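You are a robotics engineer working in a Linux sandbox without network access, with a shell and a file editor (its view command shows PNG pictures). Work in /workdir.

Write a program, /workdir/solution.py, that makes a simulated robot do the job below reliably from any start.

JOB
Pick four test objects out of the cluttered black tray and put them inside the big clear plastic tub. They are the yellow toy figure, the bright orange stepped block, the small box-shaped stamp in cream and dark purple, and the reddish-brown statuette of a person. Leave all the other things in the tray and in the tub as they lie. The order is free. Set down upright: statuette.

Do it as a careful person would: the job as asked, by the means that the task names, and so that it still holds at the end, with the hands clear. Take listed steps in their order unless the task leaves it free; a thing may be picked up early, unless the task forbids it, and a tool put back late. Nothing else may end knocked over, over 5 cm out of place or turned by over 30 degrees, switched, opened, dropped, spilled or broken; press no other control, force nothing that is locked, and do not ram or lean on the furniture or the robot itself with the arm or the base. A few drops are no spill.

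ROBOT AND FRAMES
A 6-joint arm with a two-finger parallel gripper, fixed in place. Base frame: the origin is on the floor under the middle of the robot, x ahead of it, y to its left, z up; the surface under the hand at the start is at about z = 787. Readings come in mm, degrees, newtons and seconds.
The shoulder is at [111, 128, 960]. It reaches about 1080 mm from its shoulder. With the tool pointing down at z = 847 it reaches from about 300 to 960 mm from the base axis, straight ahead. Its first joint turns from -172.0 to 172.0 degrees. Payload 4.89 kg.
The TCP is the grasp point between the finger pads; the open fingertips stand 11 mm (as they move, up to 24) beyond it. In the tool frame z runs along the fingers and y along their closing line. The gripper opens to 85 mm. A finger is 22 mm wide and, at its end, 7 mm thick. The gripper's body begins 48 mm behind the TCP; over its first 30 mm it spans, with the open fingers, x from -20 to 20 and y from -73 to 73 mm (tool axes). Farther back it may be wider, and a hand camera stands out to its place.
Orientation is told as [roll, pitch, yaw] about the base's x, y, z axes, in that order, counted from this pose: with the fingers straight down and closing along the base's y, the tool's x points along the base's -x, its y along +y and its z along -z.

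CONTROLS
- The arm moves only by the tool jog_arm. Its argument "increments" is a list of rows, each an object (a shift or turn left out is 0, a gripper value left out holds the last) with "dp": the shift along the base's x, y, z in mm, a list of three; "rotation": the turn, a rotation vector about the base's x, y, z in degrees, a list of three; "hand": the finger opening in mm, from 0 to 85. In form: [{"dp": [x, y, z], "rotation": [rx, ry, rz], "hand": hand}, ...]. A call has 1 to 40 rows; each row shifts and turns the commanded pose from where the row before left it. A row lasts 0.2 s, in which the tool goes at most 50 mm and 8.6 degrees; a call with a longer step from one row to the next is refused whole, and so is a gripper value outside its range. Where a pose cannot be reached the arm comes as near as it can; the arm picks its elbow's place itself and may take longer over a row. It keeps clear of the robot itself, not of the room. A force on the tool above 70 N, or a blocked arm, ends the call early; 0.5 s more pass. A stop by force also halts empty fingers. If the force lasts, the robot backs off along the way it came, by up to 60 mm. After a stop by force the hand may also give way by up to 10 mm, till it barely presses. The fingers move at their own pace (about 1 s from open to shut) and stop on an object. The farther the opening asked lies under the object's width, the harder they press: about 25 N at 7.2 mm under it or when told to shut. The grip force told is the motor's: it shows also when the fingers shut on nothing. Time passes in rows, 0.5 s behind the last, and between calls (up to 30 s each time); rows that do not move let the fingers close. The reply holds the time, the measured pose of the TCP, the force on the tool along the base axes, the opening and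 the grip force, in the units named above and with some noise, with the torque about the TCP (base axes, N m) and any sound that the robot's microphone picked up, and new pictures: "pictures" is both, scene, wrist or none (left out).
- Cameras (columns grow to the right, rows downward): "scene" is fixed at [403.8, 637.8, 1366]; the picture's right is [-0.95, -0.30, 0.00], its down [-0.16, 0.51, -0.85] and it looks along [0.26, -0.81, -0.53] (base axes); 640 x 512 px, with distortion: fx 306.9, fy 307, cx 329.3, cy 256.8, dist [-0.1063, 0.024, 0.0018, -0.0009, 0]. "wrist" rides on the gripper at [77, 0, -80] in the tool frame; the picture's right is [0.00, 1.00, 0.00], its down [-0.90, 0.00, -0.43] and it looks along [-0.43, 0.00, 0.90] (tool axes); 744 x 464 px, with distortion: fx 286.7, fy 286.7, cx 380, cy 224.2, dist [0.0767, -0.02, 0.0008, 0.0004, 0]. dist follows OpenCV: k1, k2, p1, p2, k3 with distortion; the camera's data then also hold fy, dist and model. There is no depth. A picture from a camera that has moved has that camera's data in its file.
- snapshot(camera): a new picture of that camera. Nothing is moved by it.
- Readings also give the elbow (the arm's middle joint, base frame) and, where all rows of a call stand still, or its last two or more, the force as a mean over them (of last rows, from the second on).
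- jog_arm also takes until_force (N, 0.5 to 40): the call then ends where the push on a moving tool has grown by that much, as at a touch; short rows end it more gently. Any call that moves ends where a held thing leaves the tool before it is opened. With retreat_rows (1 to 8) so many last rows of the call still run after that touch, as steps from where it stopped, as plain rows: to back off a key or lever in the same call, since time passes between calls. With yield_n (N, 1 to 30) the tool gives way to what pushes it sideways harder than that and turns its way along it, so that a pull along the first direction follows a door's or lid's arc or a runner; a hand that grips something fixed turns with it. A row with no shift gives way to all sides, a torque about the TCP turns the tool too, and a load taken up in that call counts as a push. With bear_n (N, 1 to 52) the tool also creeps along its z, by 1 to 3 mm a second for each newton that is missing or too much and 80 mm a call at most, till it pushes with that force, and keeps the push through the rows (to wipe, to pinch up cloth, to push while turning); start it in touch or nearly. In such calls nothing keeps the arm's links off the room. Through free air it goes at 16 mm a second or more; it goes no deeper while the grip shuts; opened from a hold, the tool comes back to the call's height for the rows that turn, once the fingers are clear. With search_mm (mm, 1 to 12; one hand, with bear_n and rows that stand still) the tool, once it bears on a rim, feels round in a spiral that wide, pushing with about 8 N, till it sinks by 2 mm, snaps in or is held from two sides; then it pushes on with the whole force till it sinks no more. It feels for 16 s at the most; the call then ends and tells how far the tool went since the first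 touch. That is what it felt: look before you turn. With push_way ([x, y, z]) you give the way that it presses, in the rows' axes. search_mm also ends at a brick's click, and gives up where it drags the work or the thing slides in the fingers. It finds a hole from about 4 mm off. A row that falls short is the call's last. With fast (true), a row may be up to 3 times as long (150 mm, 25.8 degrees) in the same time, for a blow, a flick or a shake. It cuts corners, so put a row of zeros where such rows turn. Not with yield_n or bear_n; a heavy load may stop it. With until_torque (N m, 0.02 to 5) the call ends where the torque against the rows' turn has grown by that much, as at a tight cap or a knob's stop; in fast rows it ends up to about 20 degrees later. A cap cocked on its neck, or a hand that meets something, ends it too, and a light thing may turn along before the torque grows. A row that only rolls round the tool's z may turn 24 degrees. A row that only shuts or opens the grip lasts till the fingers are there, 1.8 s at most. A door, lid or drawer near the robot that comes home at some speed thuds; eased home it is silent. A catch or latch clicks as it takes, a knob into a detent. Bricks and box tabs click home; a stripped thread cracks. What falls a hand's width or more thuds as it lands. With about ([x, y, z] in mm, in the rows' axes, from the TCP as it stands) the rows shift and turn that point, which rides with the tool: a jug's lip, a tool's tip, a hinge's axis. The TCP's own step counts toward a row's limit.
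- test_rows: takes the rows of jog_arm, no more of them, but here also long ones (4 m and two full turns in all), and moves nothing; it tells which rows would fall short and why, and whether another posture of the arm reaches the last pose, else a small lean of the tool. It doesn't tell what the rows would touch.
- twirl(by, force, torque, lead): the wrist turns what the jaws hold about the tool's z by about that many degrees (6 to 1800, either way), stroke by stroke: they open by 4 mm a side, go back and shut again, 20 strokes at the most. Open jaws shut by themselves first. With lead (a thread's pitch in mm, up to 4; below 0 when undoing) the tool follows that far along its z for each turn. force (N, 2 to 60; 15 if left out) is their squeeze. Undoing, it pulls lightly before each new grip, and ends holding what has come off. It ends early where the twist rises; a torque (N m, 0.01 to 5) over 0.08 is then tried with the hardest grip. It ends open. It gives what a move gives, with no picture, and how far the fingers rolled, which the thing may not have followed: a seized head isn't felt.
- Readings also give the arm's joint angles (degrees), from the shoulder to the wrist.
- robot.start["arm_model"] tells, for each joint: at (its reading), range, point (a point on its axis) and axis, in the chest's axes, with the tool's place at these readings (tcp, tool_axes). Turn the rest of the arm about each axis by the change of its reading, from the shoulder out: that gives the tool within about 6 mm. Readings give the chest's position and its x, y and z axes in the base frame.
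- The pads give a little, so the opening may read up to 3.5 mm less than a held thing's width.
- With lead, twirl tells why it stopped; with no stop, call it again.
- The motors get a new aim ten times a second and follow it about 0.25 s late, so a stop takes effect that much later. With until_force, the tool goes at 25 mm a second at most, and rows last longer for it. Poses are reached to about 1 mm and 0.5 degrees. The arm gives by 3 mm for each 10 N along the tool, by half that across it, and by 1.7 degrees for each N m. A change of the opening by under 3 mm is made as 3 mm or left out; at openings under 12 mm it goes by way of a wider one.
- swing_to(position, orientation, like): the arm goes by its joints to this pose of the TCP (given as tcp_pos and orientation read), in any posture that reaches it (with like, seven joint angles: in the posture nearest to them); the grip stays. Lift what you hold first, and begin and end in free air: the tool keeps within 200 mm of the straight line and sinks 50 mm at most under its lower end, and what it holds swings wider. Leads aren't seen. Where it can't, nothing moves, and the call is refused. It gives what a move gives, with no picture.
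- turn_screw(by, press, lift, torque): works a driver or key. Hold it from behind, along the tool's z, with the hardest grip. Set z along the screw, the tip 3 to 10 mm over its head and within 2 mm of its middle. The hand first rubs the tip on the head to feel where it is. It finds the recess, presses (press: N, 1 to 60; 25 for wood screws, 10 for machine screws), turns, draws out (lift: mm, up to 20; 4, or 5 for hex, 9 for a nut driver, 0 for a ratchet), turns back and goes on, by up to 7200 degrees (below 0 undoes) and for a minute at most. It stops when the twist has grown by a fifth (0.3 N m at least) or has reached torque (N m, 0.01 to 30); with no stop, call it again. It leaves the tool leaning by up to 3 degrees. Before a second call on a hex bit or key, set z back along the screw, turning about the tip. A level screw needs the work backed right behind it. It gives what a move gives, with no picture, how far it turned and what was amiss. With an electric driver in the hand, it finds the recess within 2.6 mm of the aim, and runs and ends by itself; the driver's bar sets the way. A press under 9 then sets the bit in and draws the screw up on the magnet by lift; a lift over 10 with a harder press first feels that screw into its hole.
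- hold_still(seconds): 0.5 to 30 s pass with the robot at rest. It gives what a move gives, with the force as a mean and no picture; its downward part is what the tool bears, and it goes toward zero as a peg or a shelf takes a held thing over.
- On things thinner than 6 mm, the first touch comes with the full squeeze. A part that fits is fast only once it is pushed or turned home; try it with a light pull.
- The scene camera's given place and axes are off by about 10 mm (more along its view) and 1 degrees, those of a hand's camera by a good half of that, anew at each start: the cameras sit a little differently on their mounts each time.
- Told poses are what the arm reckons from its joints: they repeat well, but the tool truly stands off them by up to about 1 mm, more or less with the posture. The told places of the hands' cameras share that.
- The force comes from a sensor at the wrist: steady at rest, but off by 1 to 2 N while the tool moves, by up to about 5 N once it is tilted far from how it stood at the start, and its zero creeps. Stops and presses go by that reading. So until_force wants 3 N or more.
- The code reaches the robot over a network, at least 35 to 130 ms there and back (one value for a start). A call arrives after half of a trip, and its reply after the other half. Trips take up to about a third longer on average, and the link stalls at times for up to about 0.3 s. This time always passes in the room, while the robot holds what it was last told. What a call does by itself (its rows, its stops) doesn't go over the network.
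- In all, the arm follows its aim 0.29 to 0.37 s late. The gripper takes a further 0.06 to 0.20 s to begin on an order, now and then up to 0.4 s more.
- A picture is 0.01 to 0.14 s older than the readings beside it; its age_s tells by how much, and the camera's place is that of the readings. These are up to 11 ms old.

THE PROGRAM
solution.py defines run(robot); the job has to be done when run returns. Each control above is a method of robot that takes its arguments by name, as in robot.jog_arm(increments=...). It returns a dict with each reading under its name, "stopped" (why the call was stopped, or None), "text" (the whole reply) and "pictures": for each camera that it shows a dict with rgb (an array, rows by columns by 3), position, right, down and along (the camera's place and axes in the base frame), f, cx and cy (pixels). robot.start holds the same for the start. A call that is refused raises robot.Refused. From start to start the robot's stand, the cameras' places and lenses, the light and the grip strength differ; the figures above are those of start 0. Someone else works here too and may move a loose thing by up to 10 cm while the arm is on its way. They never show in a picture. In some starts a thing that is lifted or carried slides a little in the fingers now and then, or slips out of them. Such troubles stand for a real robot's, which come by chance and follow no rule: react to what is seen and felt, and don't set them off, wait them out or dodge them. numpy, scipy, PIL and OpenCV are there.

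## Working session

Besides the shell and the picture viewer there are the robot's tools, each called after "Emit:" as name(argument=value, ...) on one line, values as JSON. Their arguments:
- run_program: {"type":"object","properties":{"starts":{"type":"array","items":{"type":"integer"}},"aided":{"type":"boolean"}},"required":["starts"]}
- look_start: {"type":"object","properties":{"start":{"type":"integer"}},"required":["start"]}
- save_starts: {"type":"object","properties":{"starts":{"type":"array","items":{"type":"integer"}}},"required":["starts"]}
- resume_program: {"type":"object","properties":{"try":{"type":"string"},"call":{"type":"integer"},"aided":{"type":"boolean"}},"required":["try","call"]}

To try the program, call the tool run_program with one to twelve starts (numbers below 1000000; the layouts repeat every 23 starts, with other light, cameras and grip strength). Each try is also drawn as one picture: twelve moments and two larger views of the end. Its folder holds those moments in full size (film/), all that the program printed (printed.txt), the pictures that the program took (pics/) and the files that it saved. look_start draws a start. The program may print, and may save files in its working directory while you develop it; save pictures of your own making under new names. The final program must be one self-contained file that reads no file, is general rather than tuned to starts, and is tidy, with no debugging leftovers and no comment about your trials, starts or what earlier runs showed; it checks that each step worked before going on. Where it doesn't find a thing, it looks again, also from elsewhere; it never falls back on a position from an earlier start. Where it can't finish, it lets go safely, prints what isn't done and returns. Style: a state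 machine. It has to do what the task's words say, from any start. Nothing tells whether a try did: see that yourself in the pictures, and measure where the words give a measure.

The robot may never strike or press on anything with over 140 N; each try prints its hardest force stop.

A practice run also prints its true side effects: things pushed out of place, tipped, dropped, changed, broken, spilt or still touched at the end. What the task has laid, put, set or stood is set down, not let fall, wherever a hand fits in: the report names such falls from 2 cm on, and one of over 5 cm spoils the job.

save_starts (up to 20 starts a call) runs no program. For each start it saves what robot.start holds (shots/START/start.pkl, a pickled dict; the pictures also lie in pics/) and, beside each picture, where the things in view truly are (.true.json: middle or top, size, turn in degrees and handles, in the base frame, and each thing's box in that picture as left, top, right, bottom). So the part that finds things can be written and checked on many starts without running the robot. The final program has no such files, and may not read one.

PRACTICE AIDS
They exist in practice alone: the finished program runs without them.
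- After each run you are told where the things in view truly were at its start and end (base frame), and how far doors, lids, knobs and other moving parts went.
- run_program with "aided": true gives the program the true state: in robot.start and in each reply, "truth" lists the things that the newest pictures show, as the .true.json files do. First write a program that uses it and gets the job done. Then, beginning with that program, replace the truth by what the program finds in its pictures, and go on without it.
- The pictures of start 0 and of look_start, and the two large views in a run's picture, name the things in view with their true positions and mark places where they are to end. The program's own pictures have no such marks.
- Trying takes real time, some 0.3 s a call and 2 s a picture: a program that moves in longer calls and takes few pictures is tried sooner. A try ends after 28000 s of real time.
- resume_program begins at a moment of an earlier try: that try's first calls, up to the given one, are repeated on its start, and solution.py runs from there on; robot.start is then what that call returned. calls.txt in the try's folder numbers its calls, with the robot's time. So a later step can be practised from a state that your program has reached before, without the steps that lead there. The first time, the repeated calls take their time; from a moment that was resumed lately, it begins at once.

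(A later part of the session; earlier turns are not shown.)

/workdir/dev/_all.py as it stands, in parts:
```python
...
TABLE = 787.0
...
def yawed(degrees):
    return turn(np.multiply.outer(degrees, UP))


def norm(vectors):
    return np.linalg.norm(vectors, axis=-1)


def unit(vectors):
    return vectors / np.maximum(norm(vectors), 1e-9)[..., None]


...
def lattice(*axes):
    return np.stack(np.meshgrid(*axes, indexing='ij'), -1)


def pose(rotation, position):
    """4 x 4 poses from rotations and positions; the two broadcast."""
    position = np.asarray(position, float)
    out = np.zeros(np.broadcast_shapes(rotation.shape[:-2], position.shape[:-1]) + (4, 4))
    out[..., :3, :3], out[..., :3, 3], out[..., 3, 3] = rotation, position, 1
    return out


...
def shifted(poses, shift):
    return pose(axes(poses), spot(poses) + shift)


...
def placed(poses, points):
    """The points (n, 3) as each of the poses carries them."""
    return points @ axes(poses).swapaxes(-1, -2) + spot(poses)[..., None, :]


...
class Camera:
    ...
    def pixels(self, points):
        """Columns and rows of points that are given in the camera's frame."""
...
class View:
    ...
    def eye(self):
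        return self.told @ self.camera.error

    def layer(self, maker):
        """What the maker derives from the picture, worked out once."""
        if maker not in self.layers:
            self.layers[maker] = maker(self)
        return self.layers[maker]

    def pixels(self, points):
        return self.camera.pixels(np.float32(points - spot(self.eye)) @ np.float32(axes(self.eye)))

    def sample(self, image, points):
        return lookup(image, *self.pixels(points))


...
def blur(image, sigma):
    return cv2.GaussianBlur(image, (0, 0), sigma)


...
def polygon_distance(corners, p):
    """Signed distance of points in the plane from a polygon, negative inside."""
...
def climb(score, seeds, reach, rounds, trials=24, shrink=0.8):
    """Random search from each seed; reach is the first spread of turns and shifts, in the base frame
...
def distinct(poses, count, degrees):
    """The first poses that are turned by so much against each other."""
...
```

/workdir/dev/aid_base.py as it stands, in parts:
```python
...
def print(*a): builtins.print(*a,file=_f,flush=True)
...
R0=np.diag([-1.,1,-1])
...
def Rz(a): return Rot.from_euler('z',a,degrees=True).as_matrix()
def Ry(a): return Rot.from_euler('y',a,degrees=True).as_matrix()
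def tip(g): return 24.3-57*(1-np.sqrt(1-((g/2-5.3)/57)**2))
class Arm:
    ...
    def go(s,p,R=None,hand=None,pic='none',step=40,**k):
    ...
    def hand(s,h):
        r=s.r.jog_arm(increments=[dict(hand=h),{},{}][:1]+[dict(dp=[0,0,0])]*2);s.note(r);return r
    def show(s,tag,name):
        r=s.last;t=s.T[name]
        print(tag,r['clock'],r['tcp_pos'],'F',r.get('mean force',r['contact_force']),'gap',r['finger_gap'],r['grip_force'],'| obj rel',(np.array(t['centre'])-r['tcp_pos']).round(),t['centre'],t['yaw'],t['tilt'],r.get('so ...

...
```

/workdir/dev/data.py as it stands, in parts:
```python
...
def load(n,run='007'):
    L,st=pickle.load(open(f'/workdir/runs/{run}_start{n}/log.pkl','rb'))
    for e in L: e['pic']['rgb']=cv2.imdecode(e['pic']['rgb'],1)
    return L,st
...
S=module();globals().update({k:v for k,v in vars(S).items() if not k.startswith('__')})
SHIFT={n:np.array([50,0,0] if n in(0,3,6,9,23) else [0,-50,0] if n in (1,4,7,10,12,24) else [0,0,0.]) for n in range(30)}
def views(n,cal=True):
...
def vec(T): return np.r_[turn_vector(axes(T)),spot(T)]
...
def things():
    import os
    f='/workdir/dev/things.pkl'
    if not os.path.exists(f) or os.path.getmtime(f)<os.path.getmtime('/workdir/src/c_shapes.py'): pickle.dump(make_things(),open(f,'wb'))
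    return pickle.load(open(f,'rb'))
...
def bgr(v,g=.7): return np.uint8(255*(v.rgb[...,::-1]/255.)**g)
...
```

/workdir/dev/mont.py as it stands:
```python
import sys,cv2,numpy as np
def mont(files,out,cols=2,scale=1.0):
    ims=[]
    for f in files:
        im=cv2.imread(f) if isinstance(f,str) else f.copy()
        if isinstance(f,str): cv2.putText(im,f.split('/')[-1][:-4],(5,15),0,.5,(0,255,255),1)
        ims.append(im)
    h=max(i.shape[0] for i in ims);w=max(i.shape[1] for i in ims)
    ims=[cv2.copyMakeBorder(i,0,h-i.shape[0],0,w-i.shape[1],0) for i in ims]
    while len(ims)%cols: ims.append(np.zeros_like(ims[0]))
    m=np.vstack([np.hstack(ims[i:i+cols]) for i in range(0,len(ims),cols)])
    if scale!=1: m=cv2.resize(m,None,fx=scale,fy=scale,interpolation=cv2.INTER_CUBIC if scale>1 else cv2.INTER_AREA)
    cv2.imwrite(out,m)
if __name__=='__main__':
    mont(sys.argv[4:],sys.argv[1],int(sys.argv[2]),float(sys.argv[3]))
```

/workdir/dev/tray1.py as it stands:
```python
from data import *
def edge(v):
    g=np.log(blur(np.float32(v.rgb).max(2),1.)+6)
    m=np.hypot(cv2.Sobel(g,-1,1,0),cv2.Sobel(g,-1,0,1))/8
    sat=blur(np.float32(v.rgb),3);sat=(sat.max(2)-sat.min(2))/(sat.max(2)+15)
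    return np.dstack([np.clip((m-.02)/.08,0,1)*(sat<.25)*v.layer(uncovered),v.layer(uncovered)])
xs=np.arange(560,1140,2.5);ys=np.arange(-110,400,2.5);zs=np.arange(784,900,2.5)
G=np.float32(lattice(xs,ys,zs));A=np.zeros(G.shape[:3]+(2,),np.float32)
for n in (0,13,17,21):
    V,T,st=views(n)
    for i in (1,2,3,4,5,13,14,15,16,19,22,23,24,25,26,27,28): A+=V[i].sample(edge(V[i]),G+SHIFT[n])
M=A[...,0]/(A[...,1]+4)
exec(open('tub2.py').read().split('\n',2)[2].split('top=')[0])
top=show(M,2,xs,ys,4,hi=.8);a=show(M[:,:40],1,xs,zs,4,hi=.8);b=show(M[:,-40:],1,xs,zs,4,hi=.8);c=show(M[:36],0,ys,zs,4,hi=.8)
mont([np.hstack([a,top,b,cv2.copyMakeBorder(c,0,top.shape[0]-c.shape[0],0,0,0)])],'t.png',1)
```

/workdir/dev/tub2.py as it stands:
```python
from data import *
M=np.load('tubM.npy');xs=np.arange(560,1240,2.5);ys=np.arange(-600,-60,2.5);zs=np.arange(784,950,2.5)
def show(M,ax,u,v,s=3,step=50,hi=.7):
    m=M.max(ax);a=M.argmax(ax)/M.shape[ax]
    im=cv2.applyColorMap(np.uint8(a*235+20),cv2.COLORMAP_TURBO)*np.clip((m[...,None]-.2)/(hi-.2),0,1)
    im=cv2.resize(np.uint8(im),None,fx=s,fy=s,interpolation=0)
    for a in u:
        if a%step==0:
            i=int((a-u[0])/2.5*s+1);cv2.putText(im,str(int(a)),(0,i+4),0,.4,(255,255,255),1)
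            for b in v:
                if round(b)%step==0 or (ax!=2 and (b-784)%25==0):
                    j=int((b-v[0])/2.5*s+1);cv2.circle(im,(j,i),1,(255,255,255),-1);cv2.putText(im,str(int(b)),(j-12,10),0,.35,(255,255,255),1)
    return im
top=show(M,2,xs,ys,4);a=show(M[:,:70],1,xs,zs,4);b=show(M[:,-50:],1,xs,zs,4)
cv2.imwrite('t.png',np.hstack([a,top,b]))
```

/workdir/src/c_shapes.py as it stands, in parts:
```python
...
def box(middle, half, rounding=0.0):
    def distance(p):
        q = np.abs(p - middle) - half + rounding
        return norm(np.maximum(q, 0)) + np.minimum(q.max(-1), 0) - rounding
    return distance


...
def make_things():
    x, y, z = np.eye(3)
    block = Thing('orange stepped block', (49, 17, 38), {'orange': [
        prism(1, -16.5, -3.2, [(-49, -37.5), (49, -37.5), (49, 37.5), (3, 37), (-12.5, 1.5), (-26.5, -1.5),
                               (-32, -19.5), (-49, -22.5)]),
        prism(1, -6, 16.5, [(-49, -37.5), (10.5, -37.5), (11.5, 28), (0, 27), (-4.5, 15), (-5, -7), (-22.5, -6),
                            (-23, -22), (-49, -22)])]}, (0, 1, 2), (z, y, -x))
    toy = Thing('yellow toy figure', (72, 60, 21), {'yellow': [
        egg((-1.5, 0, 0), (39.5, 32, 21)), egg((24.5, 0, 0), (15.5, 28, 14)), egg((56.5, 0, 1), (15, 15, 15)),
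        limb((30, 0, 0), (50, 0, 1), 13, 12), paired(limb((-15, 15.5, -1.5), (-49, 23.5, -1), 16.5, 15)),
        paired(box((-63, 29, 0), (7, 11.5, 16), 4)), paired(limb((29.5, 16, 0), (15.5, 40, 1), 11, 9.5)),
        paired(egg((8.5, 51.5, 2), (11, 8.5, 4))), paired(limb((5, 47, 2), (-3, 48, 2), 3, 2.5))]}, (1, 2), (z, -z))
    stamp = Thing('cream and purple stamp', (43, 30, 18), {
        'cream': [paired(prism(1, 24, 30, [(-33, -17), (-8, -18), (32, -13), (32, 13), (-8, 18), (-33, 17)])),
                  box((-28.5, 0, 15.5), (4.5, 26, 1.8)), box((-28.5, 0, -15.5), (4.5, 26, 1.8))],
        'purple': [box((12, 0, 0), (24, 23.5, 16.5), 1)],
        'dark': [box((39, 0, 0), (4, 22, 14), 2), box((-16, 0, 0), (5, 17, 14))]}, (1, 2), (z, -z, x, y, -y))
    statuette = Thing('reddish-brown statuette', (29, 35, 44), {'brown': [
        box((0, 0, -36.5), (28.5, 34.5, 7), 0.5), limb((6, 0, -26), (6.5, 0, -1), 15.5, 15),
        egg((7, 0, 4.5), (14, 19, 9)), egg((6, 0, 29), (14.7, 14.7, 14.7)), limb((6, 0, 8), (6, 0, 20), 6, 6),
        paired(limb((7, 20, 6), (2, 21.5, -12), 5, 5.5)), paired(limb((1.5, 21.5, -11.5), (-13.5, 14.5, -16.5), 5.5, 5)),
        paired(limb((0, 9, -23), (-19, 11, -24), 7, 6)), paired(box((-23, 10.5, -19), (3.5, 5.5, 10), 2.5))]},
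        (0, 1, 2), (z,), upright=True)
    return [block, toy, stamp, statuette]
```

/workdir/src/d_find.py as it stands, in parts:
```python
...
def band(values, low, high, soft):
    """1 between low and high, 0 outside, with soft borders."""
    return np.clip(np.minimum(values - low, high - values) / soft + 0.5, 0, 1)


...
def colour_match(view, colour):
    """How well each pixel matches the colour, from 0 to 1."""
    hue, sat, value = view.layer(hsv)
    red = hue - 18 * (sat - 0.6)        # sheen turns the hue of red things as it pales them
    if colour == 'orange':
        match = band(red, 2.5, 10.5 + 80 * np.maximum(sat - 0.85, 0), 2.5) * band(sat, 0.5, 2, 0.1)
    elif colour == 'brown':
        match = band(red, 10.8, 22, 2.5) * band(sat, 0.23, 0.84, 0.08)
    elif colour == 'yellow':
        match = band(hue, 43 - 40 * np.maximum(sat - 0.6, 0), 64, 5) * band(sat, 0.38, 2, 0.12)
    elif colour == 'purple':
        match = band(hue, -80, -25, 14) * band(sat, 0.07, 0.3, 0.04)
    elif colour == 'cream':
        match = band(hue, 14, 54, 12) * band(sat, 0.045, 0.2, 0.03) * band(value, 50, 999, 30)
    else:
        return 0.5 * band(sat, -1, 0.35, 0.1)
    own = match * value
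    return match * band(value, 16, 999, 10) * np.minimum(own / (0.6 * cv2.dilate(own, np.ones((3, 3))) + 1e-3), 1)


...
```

View /workdir/dev/t.png

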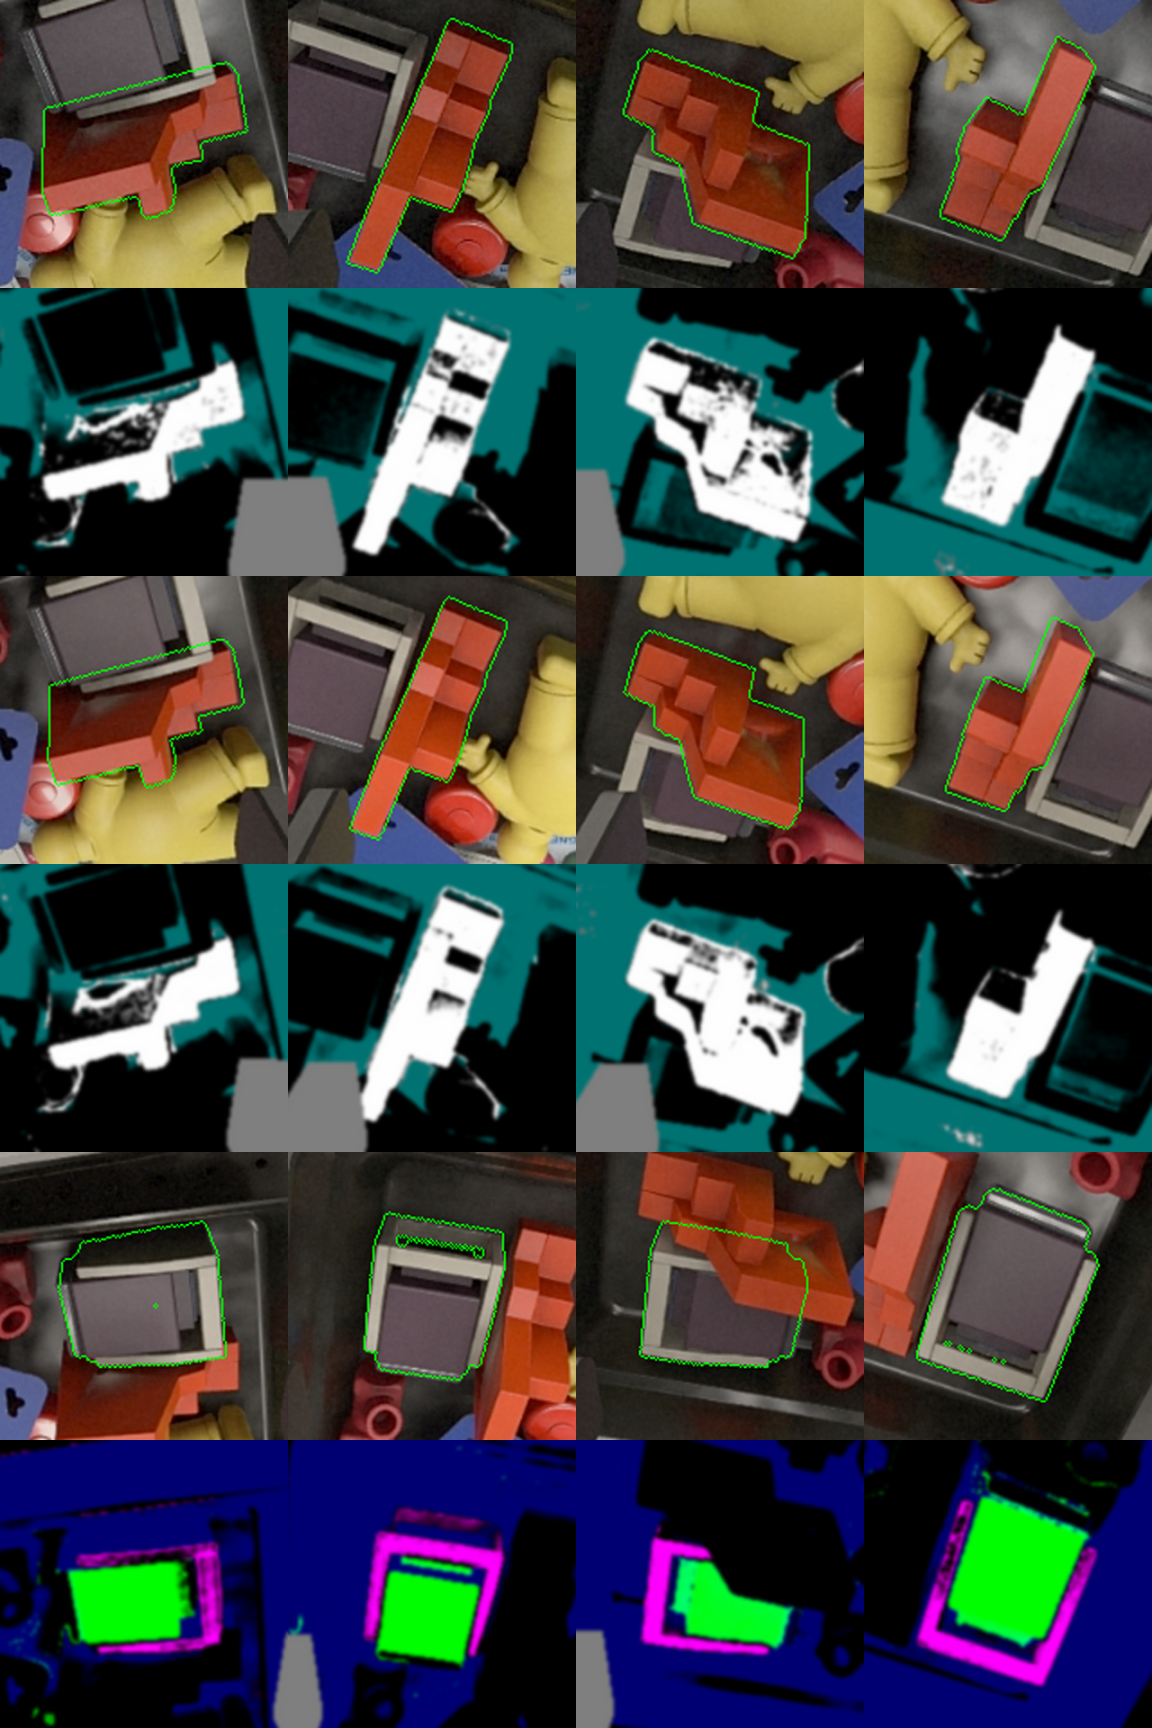

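```bash
cd /workdir/src; python - <<'EOF'
s=open('d_find.py').read()
s=s.replace("""        match = band(red, 2.5, 10.5 + 80 * np.maximum(sat - 0.85, 0), 2.5) * band(sat, 0.5, 2, 0.1)""",
"""        deep = np.maximum(sat - 0.8, 0)
        match = band(red, 2.3 - 35 * deep, 10.5 + 60 * deep, 2.5) * band(sat, 0.48, 2, 0.1)""")
s=s.replace("band(hue, 14, 54, 12)","band(hue, 14, 60, 14)")
open('d_find.py','w').write(s)
s=open('c_shapes.py').read()
s=s.replace("""(24, 23.5, 16.5), 1)],
        'dark': [box((39, 0, 0), (4, 22, 14), 2), box((-16, 0, 0), (5, 17, 14))]}""","""(24, 23.5, 16.5), 1), box((-16, 0, 0), (5, 17, 13))],
        'dark': [box((39, 0, 0), (4, 22, 14), 2)]}""")
open('c_shapes.py','w').write(s)
EOF
cd ../dev; sed -i "s/^exec(open/np.save('trayM.npy',M);exit()\nexec(open/" tray1.py; python tray1.py; python - <<'EOF'
import numpy as np
from scipy import ndimage
def peak(M,xs,ys,zs,x,y,z,along):
    i,j,k=[int(round((a-b[0])/2.5)) for a,b in((x,xs),(y,ys),(z,zs))]
    k0=max(k-4,0)
    if along=='x': S=M[i-6:i+7,j-4:j+5,k0:k+5].mean(0);u=ys[j-4:j+5]
    else: S=M[max(i-4,0):i+5,j-6:j+7,k0:k+5].mean(1);u=xs[i-4:i+5]
    w=np.maximum(S-.85*S.max(),0);return round(float((w.sum(1)*u).sum()/w.sum()),1),round(float((w.sum(0)*zs[k0:k+5]).sum()/w.sum()),1),round(float(S.max()),2)
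M=np.load('tubM.npy');g=(np.arange(560,1240,2.5),np.arange(-600,-60,2.5),np.arange(784,950,2.5))
for nm,z,x0,ya,yb in (('floor',792,611,-483,-142),('inner',791,634,-460,-165),('sh',878,599,-506,-119),('rim',921,592,-513,-112)):
    print(nm,'near',[(y,peak(M,*g,x0,y,z,'y')) for y in(-450,-320,-180)])
    print('  -y',[(x,peak(M,*g,x,ya-(x-620)*.056,z,'x')) for x in(660,800,920,1000)])
    print('  +y',[(x,peak(M,*g,x,yb-(x-620)*.025,z,'x')) for x in(660,800,920,1000)])
print('far',[(y,peak(M,*g,1160,y,792,'y')) for y in(-450,-320,-200)])
M=np.load('trayM.npy');g=(np.arange(560,1140,2.5),np.arange(-110,400,2.5),np.arange(784,900,2.5))
print('near',[(y,peak(M,*g,599,y,862,'y')) for y in(0,150,300)])
print('far',[(y,peak(M,*g,1102,y,862,'y')) for y in(0,150,300)])
print('-y',[(x,peak(M,*g,x,-57-(x-620)*.037,862,'x')) for x in(640,750,850,950,1050)])
print('+y',[(x,peak(M,*g,x,353,862,'x')) for x in(640,750,850,950,1050)])
print('floor',[(y,peak(M,*g,629,y,805,'y')) for y in(0,150,250)])
EOF
```

```text
floor near [(-450, (612.5, 791.2, 0.68)), (-320, (611.2, 790.3, 0.58)), (-180, (610.0, 790.5, 0.45))]
  -y [(660, (-484.5, 790.9, 0.73)), (800, (-492.5, 791.0, 0.82)), (920, (-500.0, 791.0, 0.87)), (1000, (-505.0, 791.5, 0.79))]
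  +y [(660, (-142.5, 790.3, 0.28)), (800, (-147.5, 790.8, 0.38)), (920, (-150.0, 791.1, 0.3)), (1000, (-152.5, 791.2, 0.38))]
inner near [(-450, (636.1, 789.9, 0.29)), (-320, (634.2, 791.6, 0.36)), (-180, (632.5, 790.8, 0.25))]
  -y [(660, (-460.0, 791.5, 0.43)), (800, (-470.0, 790.8, 0.59)), (920, (-477.5, 791.5, 0.63)), (1000, (-482.5, 791.5, 0.42))]
  +y [(660, (-160.8, 798.3, 0.11)), (800, (-173.4, 790.8, 0.1)), (920, (-172.9, 790.0, 0.09)), (1000, (-173.7, 797.3, 0.25))]
sh near [(-450, (600.8, 876.5, 0.34)), (-320, (598.0, 876.2, 0.31)), (-180, (595.0, 876.0, 0.33))]
  -y [(660, (-507.5, 874.9, 0.52)), (800, (-515.0, 876.5, 0.44)), (920, (-522.5, 876.5, 0.45)), (1000, (-527.5, 876.3, 0.4))]
  +y [(660, (-121.1, 876.3, 0.38)), (800, (-125.0, 876.5, 0.67)), (920, (-127.5, 876.5, 0.63)), (1000, (-126.9, 887.3, 0.24))]
rim near [(-450, (600.0, 922.0, 0.43)), (-320, (595.0, 920.7, 0.48)), (-180, (592.5, 920.4, 0.5))]
  -y [(660, (-514.6, 919.7, 0.59)), (800, (-522.5, 920.4, 0.75)), (920, (-529.0, 921.6, 0.62)), (1000, (-536.3, 919.6, 0.46))]
  +y [(660, (-112.5, 923.6, 0.5)), (800, (-117.5, 921.5, 0.59)), (920, (-120.0, 921.7, 0.66)), (1000, (-127.5, 915.6, 0.35))]
far [(-450, (1159.8, 790.9, 0.48)), (-320, (1157.4, 792.8, 0.63)), (-200, (1158.1, 792.7, 0.52))]
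near [(0, (597.5, 861.9, 0.73)), (150, (597.5, 859.8, 0.73)), (300, (601.6, 864.3, 0.69))]
far [(0, (1093.6, 867.9, 0.38)), (150, (1101.2, 862.9, 0.53)), (300, (1107.5, 858.4, 0.67))]
-y [(640, (-58.5, 863.6, 0.79)), (750, (-63.9, 861.2, 0.74)), (850, (-67.3, 861.8, 0.81)), (950, (-69.8, 863.1, 0.63)), (1050, (-72.9, 862.3, 0.6))]
+y [(640, (348.6, 862.9, 0.81)), (750, (353.1, 862.4, 0.72)), (850, (355.0, 863.1, 0.73)), (950, (352.0, 855.1, 0.55)), (1050, (353.2, 862.2, 0.74))]
floor [(0, (627.2, 803.6, 0.73)), (150, (630.0, 806.6, 0.72)), (250, (631.1, 807.0, 0.78))]
```

```bash
cd /workdir/dev; cat > aid3.py <<'EOF'

def run(robot):
    a=Arm(robot);name='printed statuette'
    a.go([740,100,1050],R0,85,'wrist')
    def pick(ztip):
        t=a.T[name];c=np.array(t['centre']);dy=(t['yaw']+90+180)%360-180
        R=Rz(dy)@Ry(-20)@R0;g=c+Rz(dy)@[8,0,0];g[2]=c[2]+ztip;g=g-R[:,2]*tip(54)
        a.go([g[0],g[1],980],R,70);a.go(g,R,step=15,until_force=10);a.hand(0);a.show('grip',name)
        a.go([g[0],g[1],990],step=25,pic='wrist');return g
    g=pick(-14)
    a.go([470,-150,990],pic='wrist');a.go([470,-150,g[2]-16+75],pic='wrist');a.hand(85)
    a.go([470,-150,990],pic='wrist');a.show('dropped',name)
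    g=pick(-14)
    a.go([860,-440,990],Rz(-25)@Ry(-20)@R0,pic='wrist');a.go([860,-440,g[2]+15]);a.go([860,-440,g[2]-15],step=4,until_force=4)
    a.hand(70);a.go([860,-440,990],pic='wrist');a.show('end',name)
EOF
cat aid_base.py aid3.py > ../solution.py
```

```text
(no output)
```

Emit:
run_program(starts=[2], aided=true)

```text
start 2: the program ran to its end; ended at 47 s after 18 calls; force stops 0; side effects: none; picture: runs/008_start2/film.png
truly, at the start (base frame, mm): toy figure middle [718.0, 136.0, 824.0], turned -93.0 degrees; printed step block middle [697.0, 55.0, 840.0], turned -94.0 degrees; self-inking stamp middle [691.0, 4.0, 821.0], turned 89.0 degrees; printed statuette middle [883.0, 294.0, 846.0], turned -90.0 degrees
truly, at the end (base frame, mm): toy figure middle [718.0, 136.0, 824.0], turned -93.0 degrees; clear tub top [890.0, -320.0, 790.0], turned -90.0 degrees; printed step block middle [697.0, 55.0, 840.0], turned -94.0 degrees; self-inking stamp middle [691.0, 4.0, 821.0], turned 89.0 degrees; printed statuette middle [860.0, -439.0, 834.0], turned -114.0 degrees; storage tub middle [880.0, -326.0, 854.0], turned -90.0 degrees; project box lid middle [872.0, -291.0, 838.0], turned -68.0 degrees; teether pack middle [782.0, -284.0, 835.0], turned -68.0 degrees; project box middle [871.0, -289.0, 814.0], turned -68.0 degrees; pin bracket middle [952.0, -216.0, 816.0], turned -78.0 degrees; printed ramp middle [838.0, -182.0, 815.0], turned -87.0 degrees
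truly, parts that move: stamp grip slides from 0 (shut) to 11 (open) mm: -0 at the start, -0 to -0 on the way, -0 at the end
```

```bash
cd /workdir/runs; cat 008_start2/out.txt | cut -c1-200; cat 008_start2/printed.txt; cd ../dev; python mont.py t.png 3 0.7 $(ls ../runs/008_start2/pics/*wrist.png | sed -n 3,8p)
```

```text
grip 13.2 [884.0, 294.8, 850.5] F [1.3, -0.62, 2.19] gap 54.8 24.1 | obj rel [-1.  0. -4.] [883.0, 295.0, 846.0] -90.0 0 
  MOVED 15.4 printed statuette [883.0, 295.0, 846.0] -90.0 0 -> [883.0, 295.0, 985.0] -90.0 0 tcp [884.1, 294.5, 989.4]
  MOVED 19.8 printed statuette [883.0, 295.0, 985.0] -90.0 0 -> [469.0, -149.0, 985.0] -90.0 0 tcp [469.8, -149.9, 988.9]
  MOVED 21.5 printed statuette [469.0, -149.0, 985.0] -90.0 0 -> [470.0, -149.0, 906.0] -90.0 0 tcp [470.3, -150.3, 909.5]
  MOVED 23.2 printed statuette [470.0, -149.0, 906.0] -90.0 0 -> [462.0, -171.0, 831.0] -87.0 0 tcp [470.3, -150.3, 909.5]
dropped 24.8 [469.6, -150.2, 989.3] F [0.57, 0.53, 1.87] gap 85.2 0.0 | obj rel [  -8.  -21. -158.] [462.0, -171.0, 831.0] -87.0 0 
grip 34.5 [462.5, -171.0, 835.5] F [0.82, 0.24, 2.16] gap 54.8 24.6 | obj rel [-0.  1. -4.] [462.0, -170.0, 831.0] -86.0 0 
  MOVED 37.0 printed statuette [462.0, -170.0, 831.0] -86.0 0 -> [463.0, -171.0, 984.0] -86.0 0 tcp [462.9, -171.4, 988.9]
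  MOVED 40.5 printed statuette [463.0, -171.0, 984.0] -86.0 0 -> [860.0, -439.0, 983.0] -114.0 0 tcp [859.5, -439.6, 988.8]
  MOVED 42.0 printed statuette [860.0, -439.0, 983.0] -114.0 0 -> [860.0, -439.0, 844.0] -114.0 0 tcp [860.2, -440.1, 849.8]
  MOVED 43.6 printed statuette [860.0, -439.0, 844.0] -114.0 0 -> [860.0, -439.0, 834.0] -114.0 0 tcp [860.0, -440.0, 839.4]
  stop stopped in row 5: the force on the tool changed by as much as was asked; the commanded pose now lies on the row's line, as far along as the tool got [ 860. -440.  821.] [860.0, -440.0, 839.4] [
end 47.2 [860.0, -440.0, 990.1] F [0.32, 0.1, 1.98] gap 70.4 0.1 | obj rel [   0.    1. -156.] [860.0, -439.0, 834.0] -114.0 0 
```

View /workdir/dev/t.png

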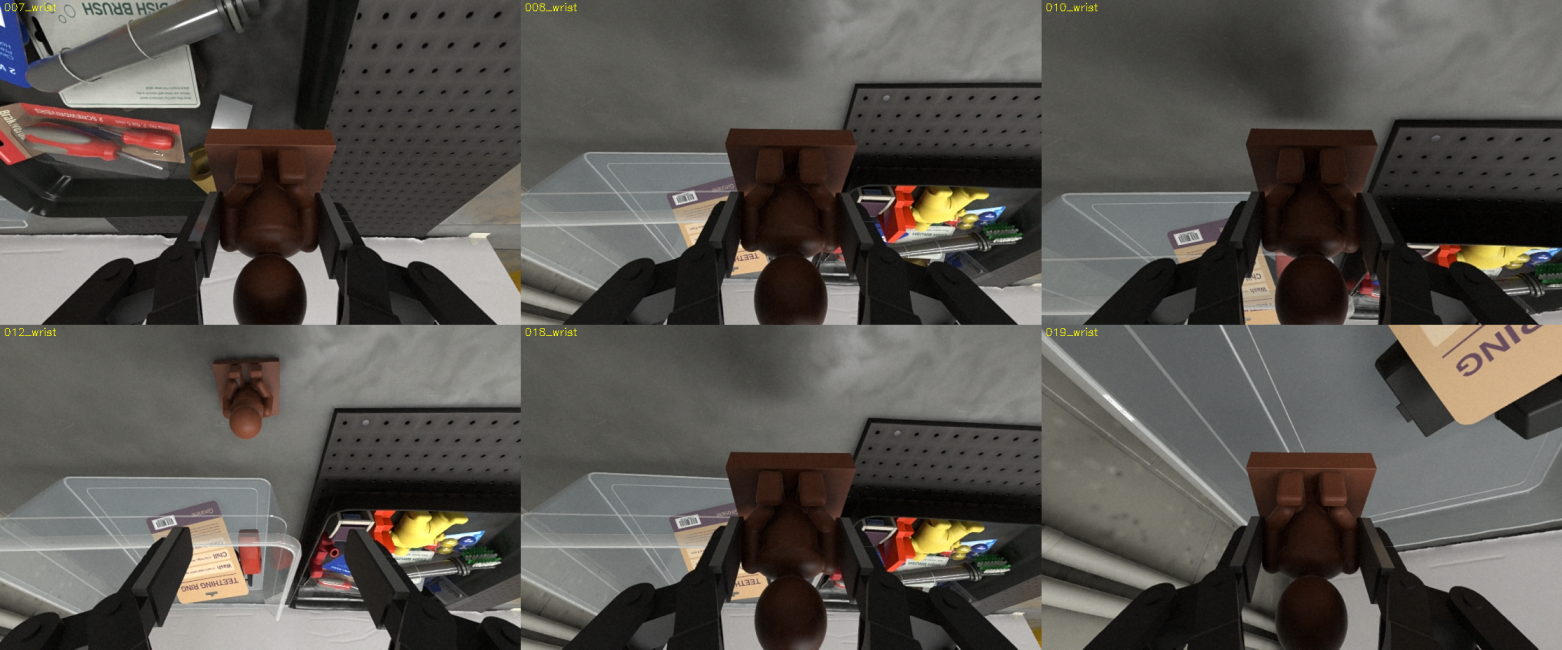

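```bash
cd /workdir/src; cat > e_world.py <<'EOF'


# ---------------------------------------------------------------- the tub, the tray and what is in the way

def bright_lines(view):
    grey = np.log(blur(np.float32(view.rgb).min(2), 0.8) + 10)
    ridge = cv2.morphologyEx(grey, cv2.MORPH_TOPHAT, cv2.getStructuringElement(cv2.MORPH_ELLIPSE, (9, 9)))
    return blur(np.float32(band(ridge, 0.12, 9, 0.15) * (blur(view.layer(hsv)[1], 3) < 0.25)), 1)


def dark_sides(view):
    grey = np.log(blur(np.float32(view.rgb).max(2), 0.8) + 6)
    return np.clip((blur(grey, 6) - grey) * 5, -1, 1)


def along(corners, z, weight, inset=0):
    """Marks every 4 mm along a line of corners, inset to its right: x, y, z and weight."""
    marks = []
    for a, b in zip(np.array(corners[:-1], float), np.array(corners[1:], float)):
        way = unit(b - a)
        marks += [(*(a + t * way + inset * way[::-1] * (1, -1)), z, weight) for t in np.arange(20, norm(b - a) - 20, 4)]
    return marks


CELL = 2.0
MAP = np.float32(lattice(np.arange(200, 1300, CELL), np.arange(-800, 800, CELL)))


def at_level(flat, z):
    return np.concatenate([flat, np.broadcast_to(np.float32(z), flat.shape[:-1])[..., None]], -1)


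class Bin:
    """The tub or the tray: the outlines of its floor and rim, and the marks by which it is found."""

    def __init__(self, name, foot, rim, lip, floor, top, marks, layer):
        self.name, self.foot, self.rim, self.lip, self.floor, self.top = name, foot, rim, lip, floor, top
        self.marks, self.layer = np.array(marks), layer
        self.pose, self.strength = None, 0

    def score(self, views, poses):
        points, total, seen = placed(poses, self.marks[:, :3]), 0, 0
        for view in views:
            free = view.sample(view.layer(uncovered), points)
            total = total + (view.sample(view.layer(self.layer), points) * free) @ self.marks[:, 3]
            seen = seen + free.sum(1)
        return total / (seen + 0.2 * len(self.marks) * len(views))

    def search(self, views):
        """Finds it anywhere on the table; tells whether it did."""
        coarse, size, levels, guesses = MAP[::3, ::3], 3 * CELL, {}, []
        for z in set(self.marks[:, 2]):
            points = at_level(MAP, TABLE + z)
            free = [view.sample(view.layer(uncovered), points) for view in views]
            total = sum(view.sample(view.layer(self.layer), points) * f for view, f in zip(views, free))
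            levels[z] = np.pad(blur(total / (sum(free) + 1), 2)[::3, ::3], 64)
        for yaw in np.arange(0, 360, 2):
            cells, fits = np.rint(self.marks[:, :3] @ yawed(yaw).T / size).astype(int) + 64, 0
            for z, level in levels.items():
                pattern, own = np.zeros((129, 129), np.float32), self.marks[:, 2] == z
                np.add.at(pattern, (cells[own, 0], cells[own, 1]), self.marks[own, 3])
                fits = fits + cv2.matchTemplate(level, pattern, cv2.TM_CCORR)
            guesses.append((fits.max(), pose(yawed(yaw), [*coarse[np.unravel_index(fits.argmax(), fits.shape)], TABLE])))
        seeds = distinct(np.array([at for _, at in sorted(guesses, key=lambda guess: -guess[0])]), 5, 3)
        self.pose, self.strength = self.settle(views, seeds)
        return self.strength > 0.12

    def settle(self, views, seeds):
        poses, scores = climb(lambda poses: self.score(views, poses), seeds, np.diag([0, 0, 0.7, 4, 4, 0])[2:5], 14)
        return poses[0], scores[0]

    def inside(self, points):
        """How far inside the floor's outline the points lie."""
        return -polygon_distance(placed(self.pose, np.pad(self.foot, ((0, 0), (0, 1))))[:, :2], points[..., :2])

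    def stand(self):
        """Works out its floor and walls on the map."""
        self.depth = self.inside(MAP)
        beyond = polygon_distance(placed(self.pose, np.pad(self.rim, ((0, 0), (0, 1))))[:, :2], MAP)
        slope = np.clip(self.depth / np.minimum(self.depth + np.minimum(beyond, 0), -1e-3), 0, 1) * (self.depth < 0)
        self.heights = np.where(beyond < self.lip, TABLE + self.floor + slope * (self.top - self.floor), 0)


def make_bins():
    foot = [(270, -192), (-277, -160), (-280, 181), (268, 165)]
    shoulder = [(260, -214), (-289, -182), (-296, 203), (60, 193.5)]
    rim = [(260, -222), (-291, -189), (-300, 212), (60, 201)]
    tub = Bin('clear tub', foot, [(280, -215), (-285, -182), (-292, 204), (280, 186)], 17, 3, 137,
              along(foot + foot[:1], 4, 1) + along(shoulder, 89, 1) + along(rim, 134, 1), bright_lines)
    edge = [(250, -216), (0, -208.5), (-252, -198), (-250, 207), (0, 214), (252, 214), (250, -216)]
    tray = Bin('black tray', [(222, -186), (-222, -168), (-220, 176), (222, 188)],
               [(238, -204), (-240, -187), (-238, 196), (240, 203)], 14, 16, 76,
               along(edge, 75, 1, 4) + along(edge, 75, -1, -4), dark_sides)
    return tub, tray
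EOF
cd ../dev; cat > tb1.py <<'EOF'
from data import *
import time,sys
for n in map(int,sys.argv[1:]):
    V,T,st=views(n)
    for b,o in zip(make_bins(),((890,-322,787),(850,141,787))):
        t=time.time();ok=b.search(V[:7]);e=vec(b.pose)[2:]-[0,*(o+SHIFT[n])]
        P,s=b.settle(V[:13],b.pose[None])
        print(n,b.name,ok,e,round(b.strength,3),f'{time.time()-t:.1f}s',vec(P)[2:]-[0,*(o+SHIFT[n])],round(s,3),'off',b.score(V[:7],shifted(b.pose,[[20,20,0],[-40,30,0],[0,30,0]])))
EOF
export OMP_NUM_THREADS=1; (python tb1.py 0 15 1 3 4 > o1.txt 2>&1 & sleep 3; python tb1.py 9 17 7 13 19 21 > o2.txt 2>&1; wait); cat o1.txt o2.txt
```

```text
0 clear tub True [-0.05  0.68  1.49  0.  ] 0.322 3.7s [0.   0.86 1.07 0.  ] 0.375 off [0.06 0.03 0.13]
0 black tray True [  0.06 -15.85   1.     0.  ] 0.281 2.2s [  0.03 -15.86   1.55   0.  ] 0.188 off [ 0.12 -0.    0.04]
15 clear tub True [0.02 0.05 1.41 0.  ] 0.386 3.5s [ 0.01 -0.1   1.51  0.  ] 0.446 off [0.1  0.04 0.17]
15 black tray True [-0.02  3.49  1.01  0.  ] 0.358 2.2s [0.12 3.47 1.59 0.  ] 0.245 off [ 0.03 -0.03  0.06]
1 clear tub True [ 0.02 -1.37  0.41  0.  ] 0.335 3.6s [-0.02 -1.23  0.28  0.  ] 0.392 off [0.09 0.05 0.15]
1 black tray True [-0.31 83.89 -1.34  0.  ] 0.228 1.8s [-0.17 83.83 -0.71  0.  ] 0.184 off [ 0.02 -0.02  0.04]
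3 clear tub True [ 0.05  0.14 -0.29  0.  ] 0.342 3.3s [ 0.04  0.19 -0.21  0.  ] 0.421 off [0.07 0.04 0.16]
3 black tray True [-0.21  3.48 -2.06  0.  ] 0.353 1.6s [-0.41  3.39 -1.47  0.  ] 0.236 off [0.06 0.03 0.08]
4 clear tub True [ 0.13  0.85 -0.58  0.  ] 0.383 3.2s [ 0.    0.67 -0.47  0.  ] 0.431 off [0.12 0.05 0.17]
4 black tray True [-0.16  4.23 -0.67  0.  ] 0.285 1.5s [-0.09  4.29 -0.2   0.  ] 0.205 off [-0.02 -0.04  0.12]
9 clear tub True [-0.02 -0.68 -0.61  0.  ] 0.356 4.0s [-0.05 -0.54 -0.72  0.  ] 0.413 off [0.08 0.05 0.15]
9 black tray True [-0.3   2.24 -2.    0.  ] 0.306 2.6s [-0.14  2.29 -0.33  0.  ] 0.211 off [0.06 0.01 0.07]
17 clear tub True [ 0.05 -0.36 -0.74  0.  ] 0.383 5.0s [ 0.02 -0.41 -0.51  0.  ] 0.439 off [0.09 0.04 0.18]
17 black tray True [-0.27  2.62 -2.01  0.  ] 0.377 2.6s [-0.25  2.62 -1.33  0.  ] 0.243 off [0.   0.   0.08]
7 clear tub True [ 0.15 -0.5   1.48  0.  ] 0.368 5.2s [ 0.09 -0.66  1.73  0.  ] 0.426 off [0.1  0.05 0.17]
7 black tray True [-0.21  2.36  1.44  0.  ] 0.311 2.6s [-0.19  2.34  1.56  0.  ] 0.232 off [-0.02  0.05  0.15]
13 clear tub True [0.05 0.96 0.33 0.  ] 0.343 3.3s [0.02 0.94 0.34 0.  ] 0.398 off [0.07 0.02 0.12]
13 black tray True [-0.12  4.26 -0.38  0.  ] 0.365 2.4s [0.21 4.51 1.52 0.  ] 0.254 off [ 0.03 -0.05  0.04]
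19 clear tub True [ 0.06 -1.7   1.14  0.  ] 0.352 3.3s [-0.03 -1.72  1.32  0.  ] 0.386 off [0.09 0.02 0.14]
19 black tray True [-0.19  2.38 -0.55  0.  ] 0.335 1.5s [-0.46  2.33 -2.54  0.  ] 0.237 off [ 0.02 -0.08  0.05]
21 clear tub True [ 0.03  1.47 -0.11  0.  ] 0.356 3.6s [0.04 1.4  0.08 0.  ] 0.426 off [0.1  0.04 0.15]
21 black tray True [-0.    4.68 -0.54  0.  ] 0.392 2.0s [0.26 4.85 0.51 0.  ] 0.291 off [ 0.01 -0.06  0.08]
```

```bash
cd /workdir/dev; python - <<'EOF'
from data import *
out=[]
for n in (0,1):
    V,T,st=views(n);tub,tray=make_bins();P=pose(np.eye(3),(850,141,787)+SHIFT[n])
    for i in (2,3,4,5):
        v=V[i];im=bgr(v,.5);u,w=v.pixels(placed(P,tray.marks[::6,:3]))
        for a,b in zip(u,w):cv2.circle(im,(int(a),int(b)),1,(0,255,0),-1)
        out.append(im)
mont(out,'t.png',2,.9)
EOF
```

```text
(no output)
```

View /workdir/dev/t.png

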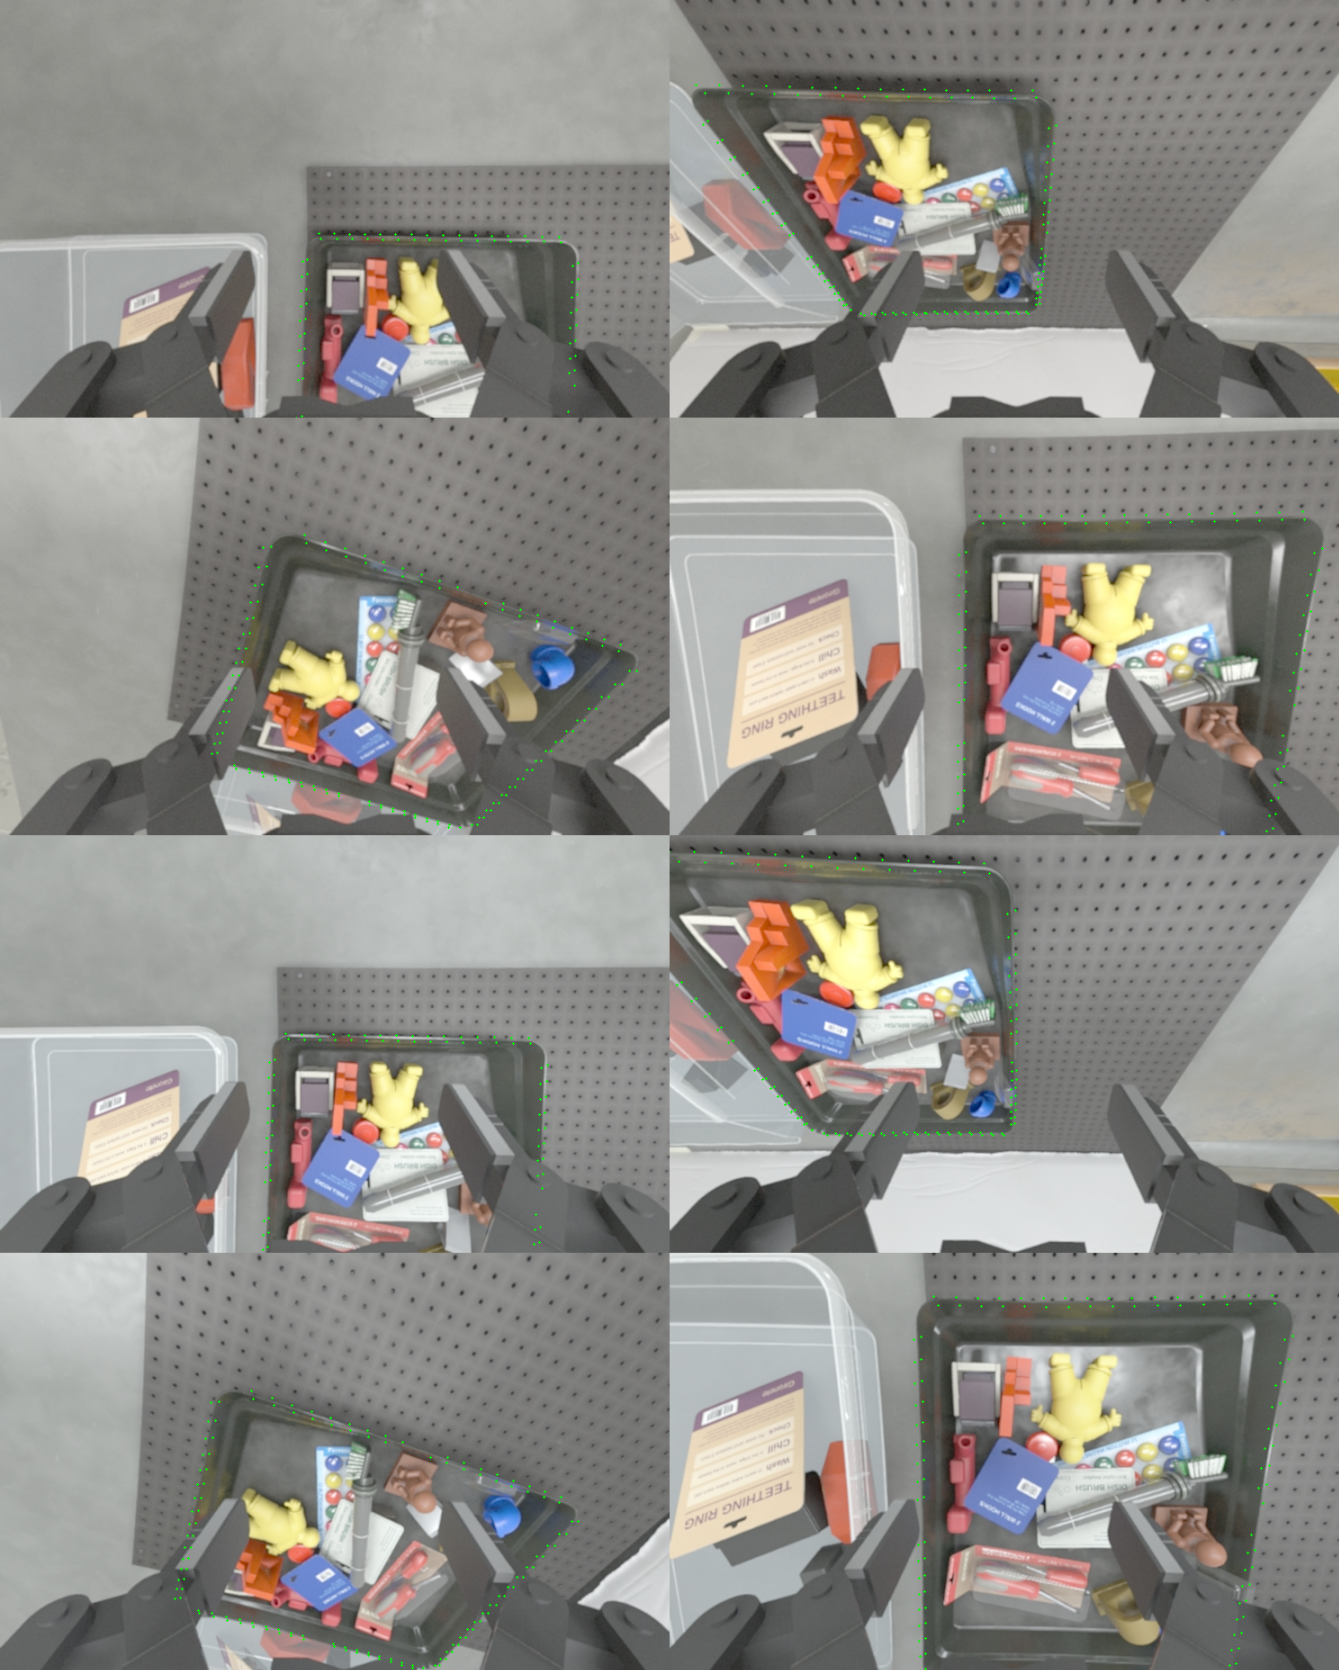

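```bash
cd /workdir/src; python - <<'EOF'
s=open('e_world.py').read()
s=s.replace("""    return np.clip((blur(grey, 6) - grey) * 5, -1, 1)""","""    grey = cv2.morphologyEx(cv2.medianBlur(grey, 5), cv2.MORPH_OPEN, np.ones((5, 5)))
    return np.clip((blur(grey, 10) - grey) * 7, -1, 1)""")
s=s.replace("along(edge, 75, 1, 4) + along(edge, 75, -1, -4), dark_sides)","sum((along(edge, 75, np.sign(inset), inset) for inset in (-9, -3, 3, 9)), []), dark_sides)")
open('e_world.py','w').write(s)
EOF
cd ../dev; sed -i 's/zip(make_bins(),((890,-322,787),(850,141,787)))/list(zip(make_bins(),((890,-322,787),(850,141,787))))[1:]/; s/\[\[20,20,0\],\[-40,30,0\],\[0,30,0\]\]/[[-18,0,0],[84,0,0],[0,30,0]]/' tb1.py
export OMP_NUM_THREADS=1; (python tb1.py 0 15 1 3 4 > o1.txt 2>&1 & sleep 3; python tb1.py 9 17 7 13 19 21 > o2.txt 2>&1; wait); cat o1.txt o2.txt
```

```text
0 black tray True [-0.09  8.34  0.89  0.  ] 0.311 2.6s [0.35 7.84 3.   0.  ] 0.204 off [ 0.22  0.15 -0.01]
15 black tray True [0.12 2.35 0.75 0.  ] 0.339 2.6s [0.04 2.21 0.04 0.  ] 0.235 off [0.26 0.18 0.  ]
1 black tray True [-0.26  6.64 -0.71  0.  ] 0.274 3.1s [-0.16  6.64  0.46  0.  ] 0.197 off [0.24 0.17 0.08]
3 black tray True [-0.17  1.97 -1.18  0.  ] 0.304 3.1s [-0.3   1.96 -1.08  0.  ] 0.201 off [ 0.32  0.17 -0.01]
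4 black tray True [-0.11  2.84 -1.96  0.  ] 0.328 2.6s [-0.    2.97 -2.29  0.  ] 0.251 off [0.21 0.16 0.09]
9 black tray True [-0.2   1.57 -1.71  0.  ] 0.307 3.8s [-0.33  1.6  -1.52  0.  ] 0.214 off [0.31 0.17 0.01]
17 black tray True [ 0.12  2.14 -1.31  0.  ] 0.343 4.1s [-0.27  1.46 -1.33  0.  ] 0.223 off [ 0.3   0.19 -0.  ]
7 black tray True [-0.01  1.07 -0.05  0.  ] 0.329 4.2s [ 0.07  1.13 -0.26  0.  ] 0.252 off [0.22 0.21 0.11]
13 black tray True [0.13 7.37 0.1  0.  ] 0.378 2.5s [0.89 6.67 2.71 0.  ] 0.256 off [0.33 0.18 0.01]
19 black tray True [-0.04  1.31 -0.54  0.  ] 0.353 2.6s [-0.37  1.09 -1.66  0.  ] 0.272 off [ 0.28  0.18 -0.01]
21 black tray True [ 0.15  3.58 -0.15  0.  ] 0.398 2.8s [ 0.01  3.57 -0.74  0.  ] 0.286 off [0.28 0.21 0.03]
```

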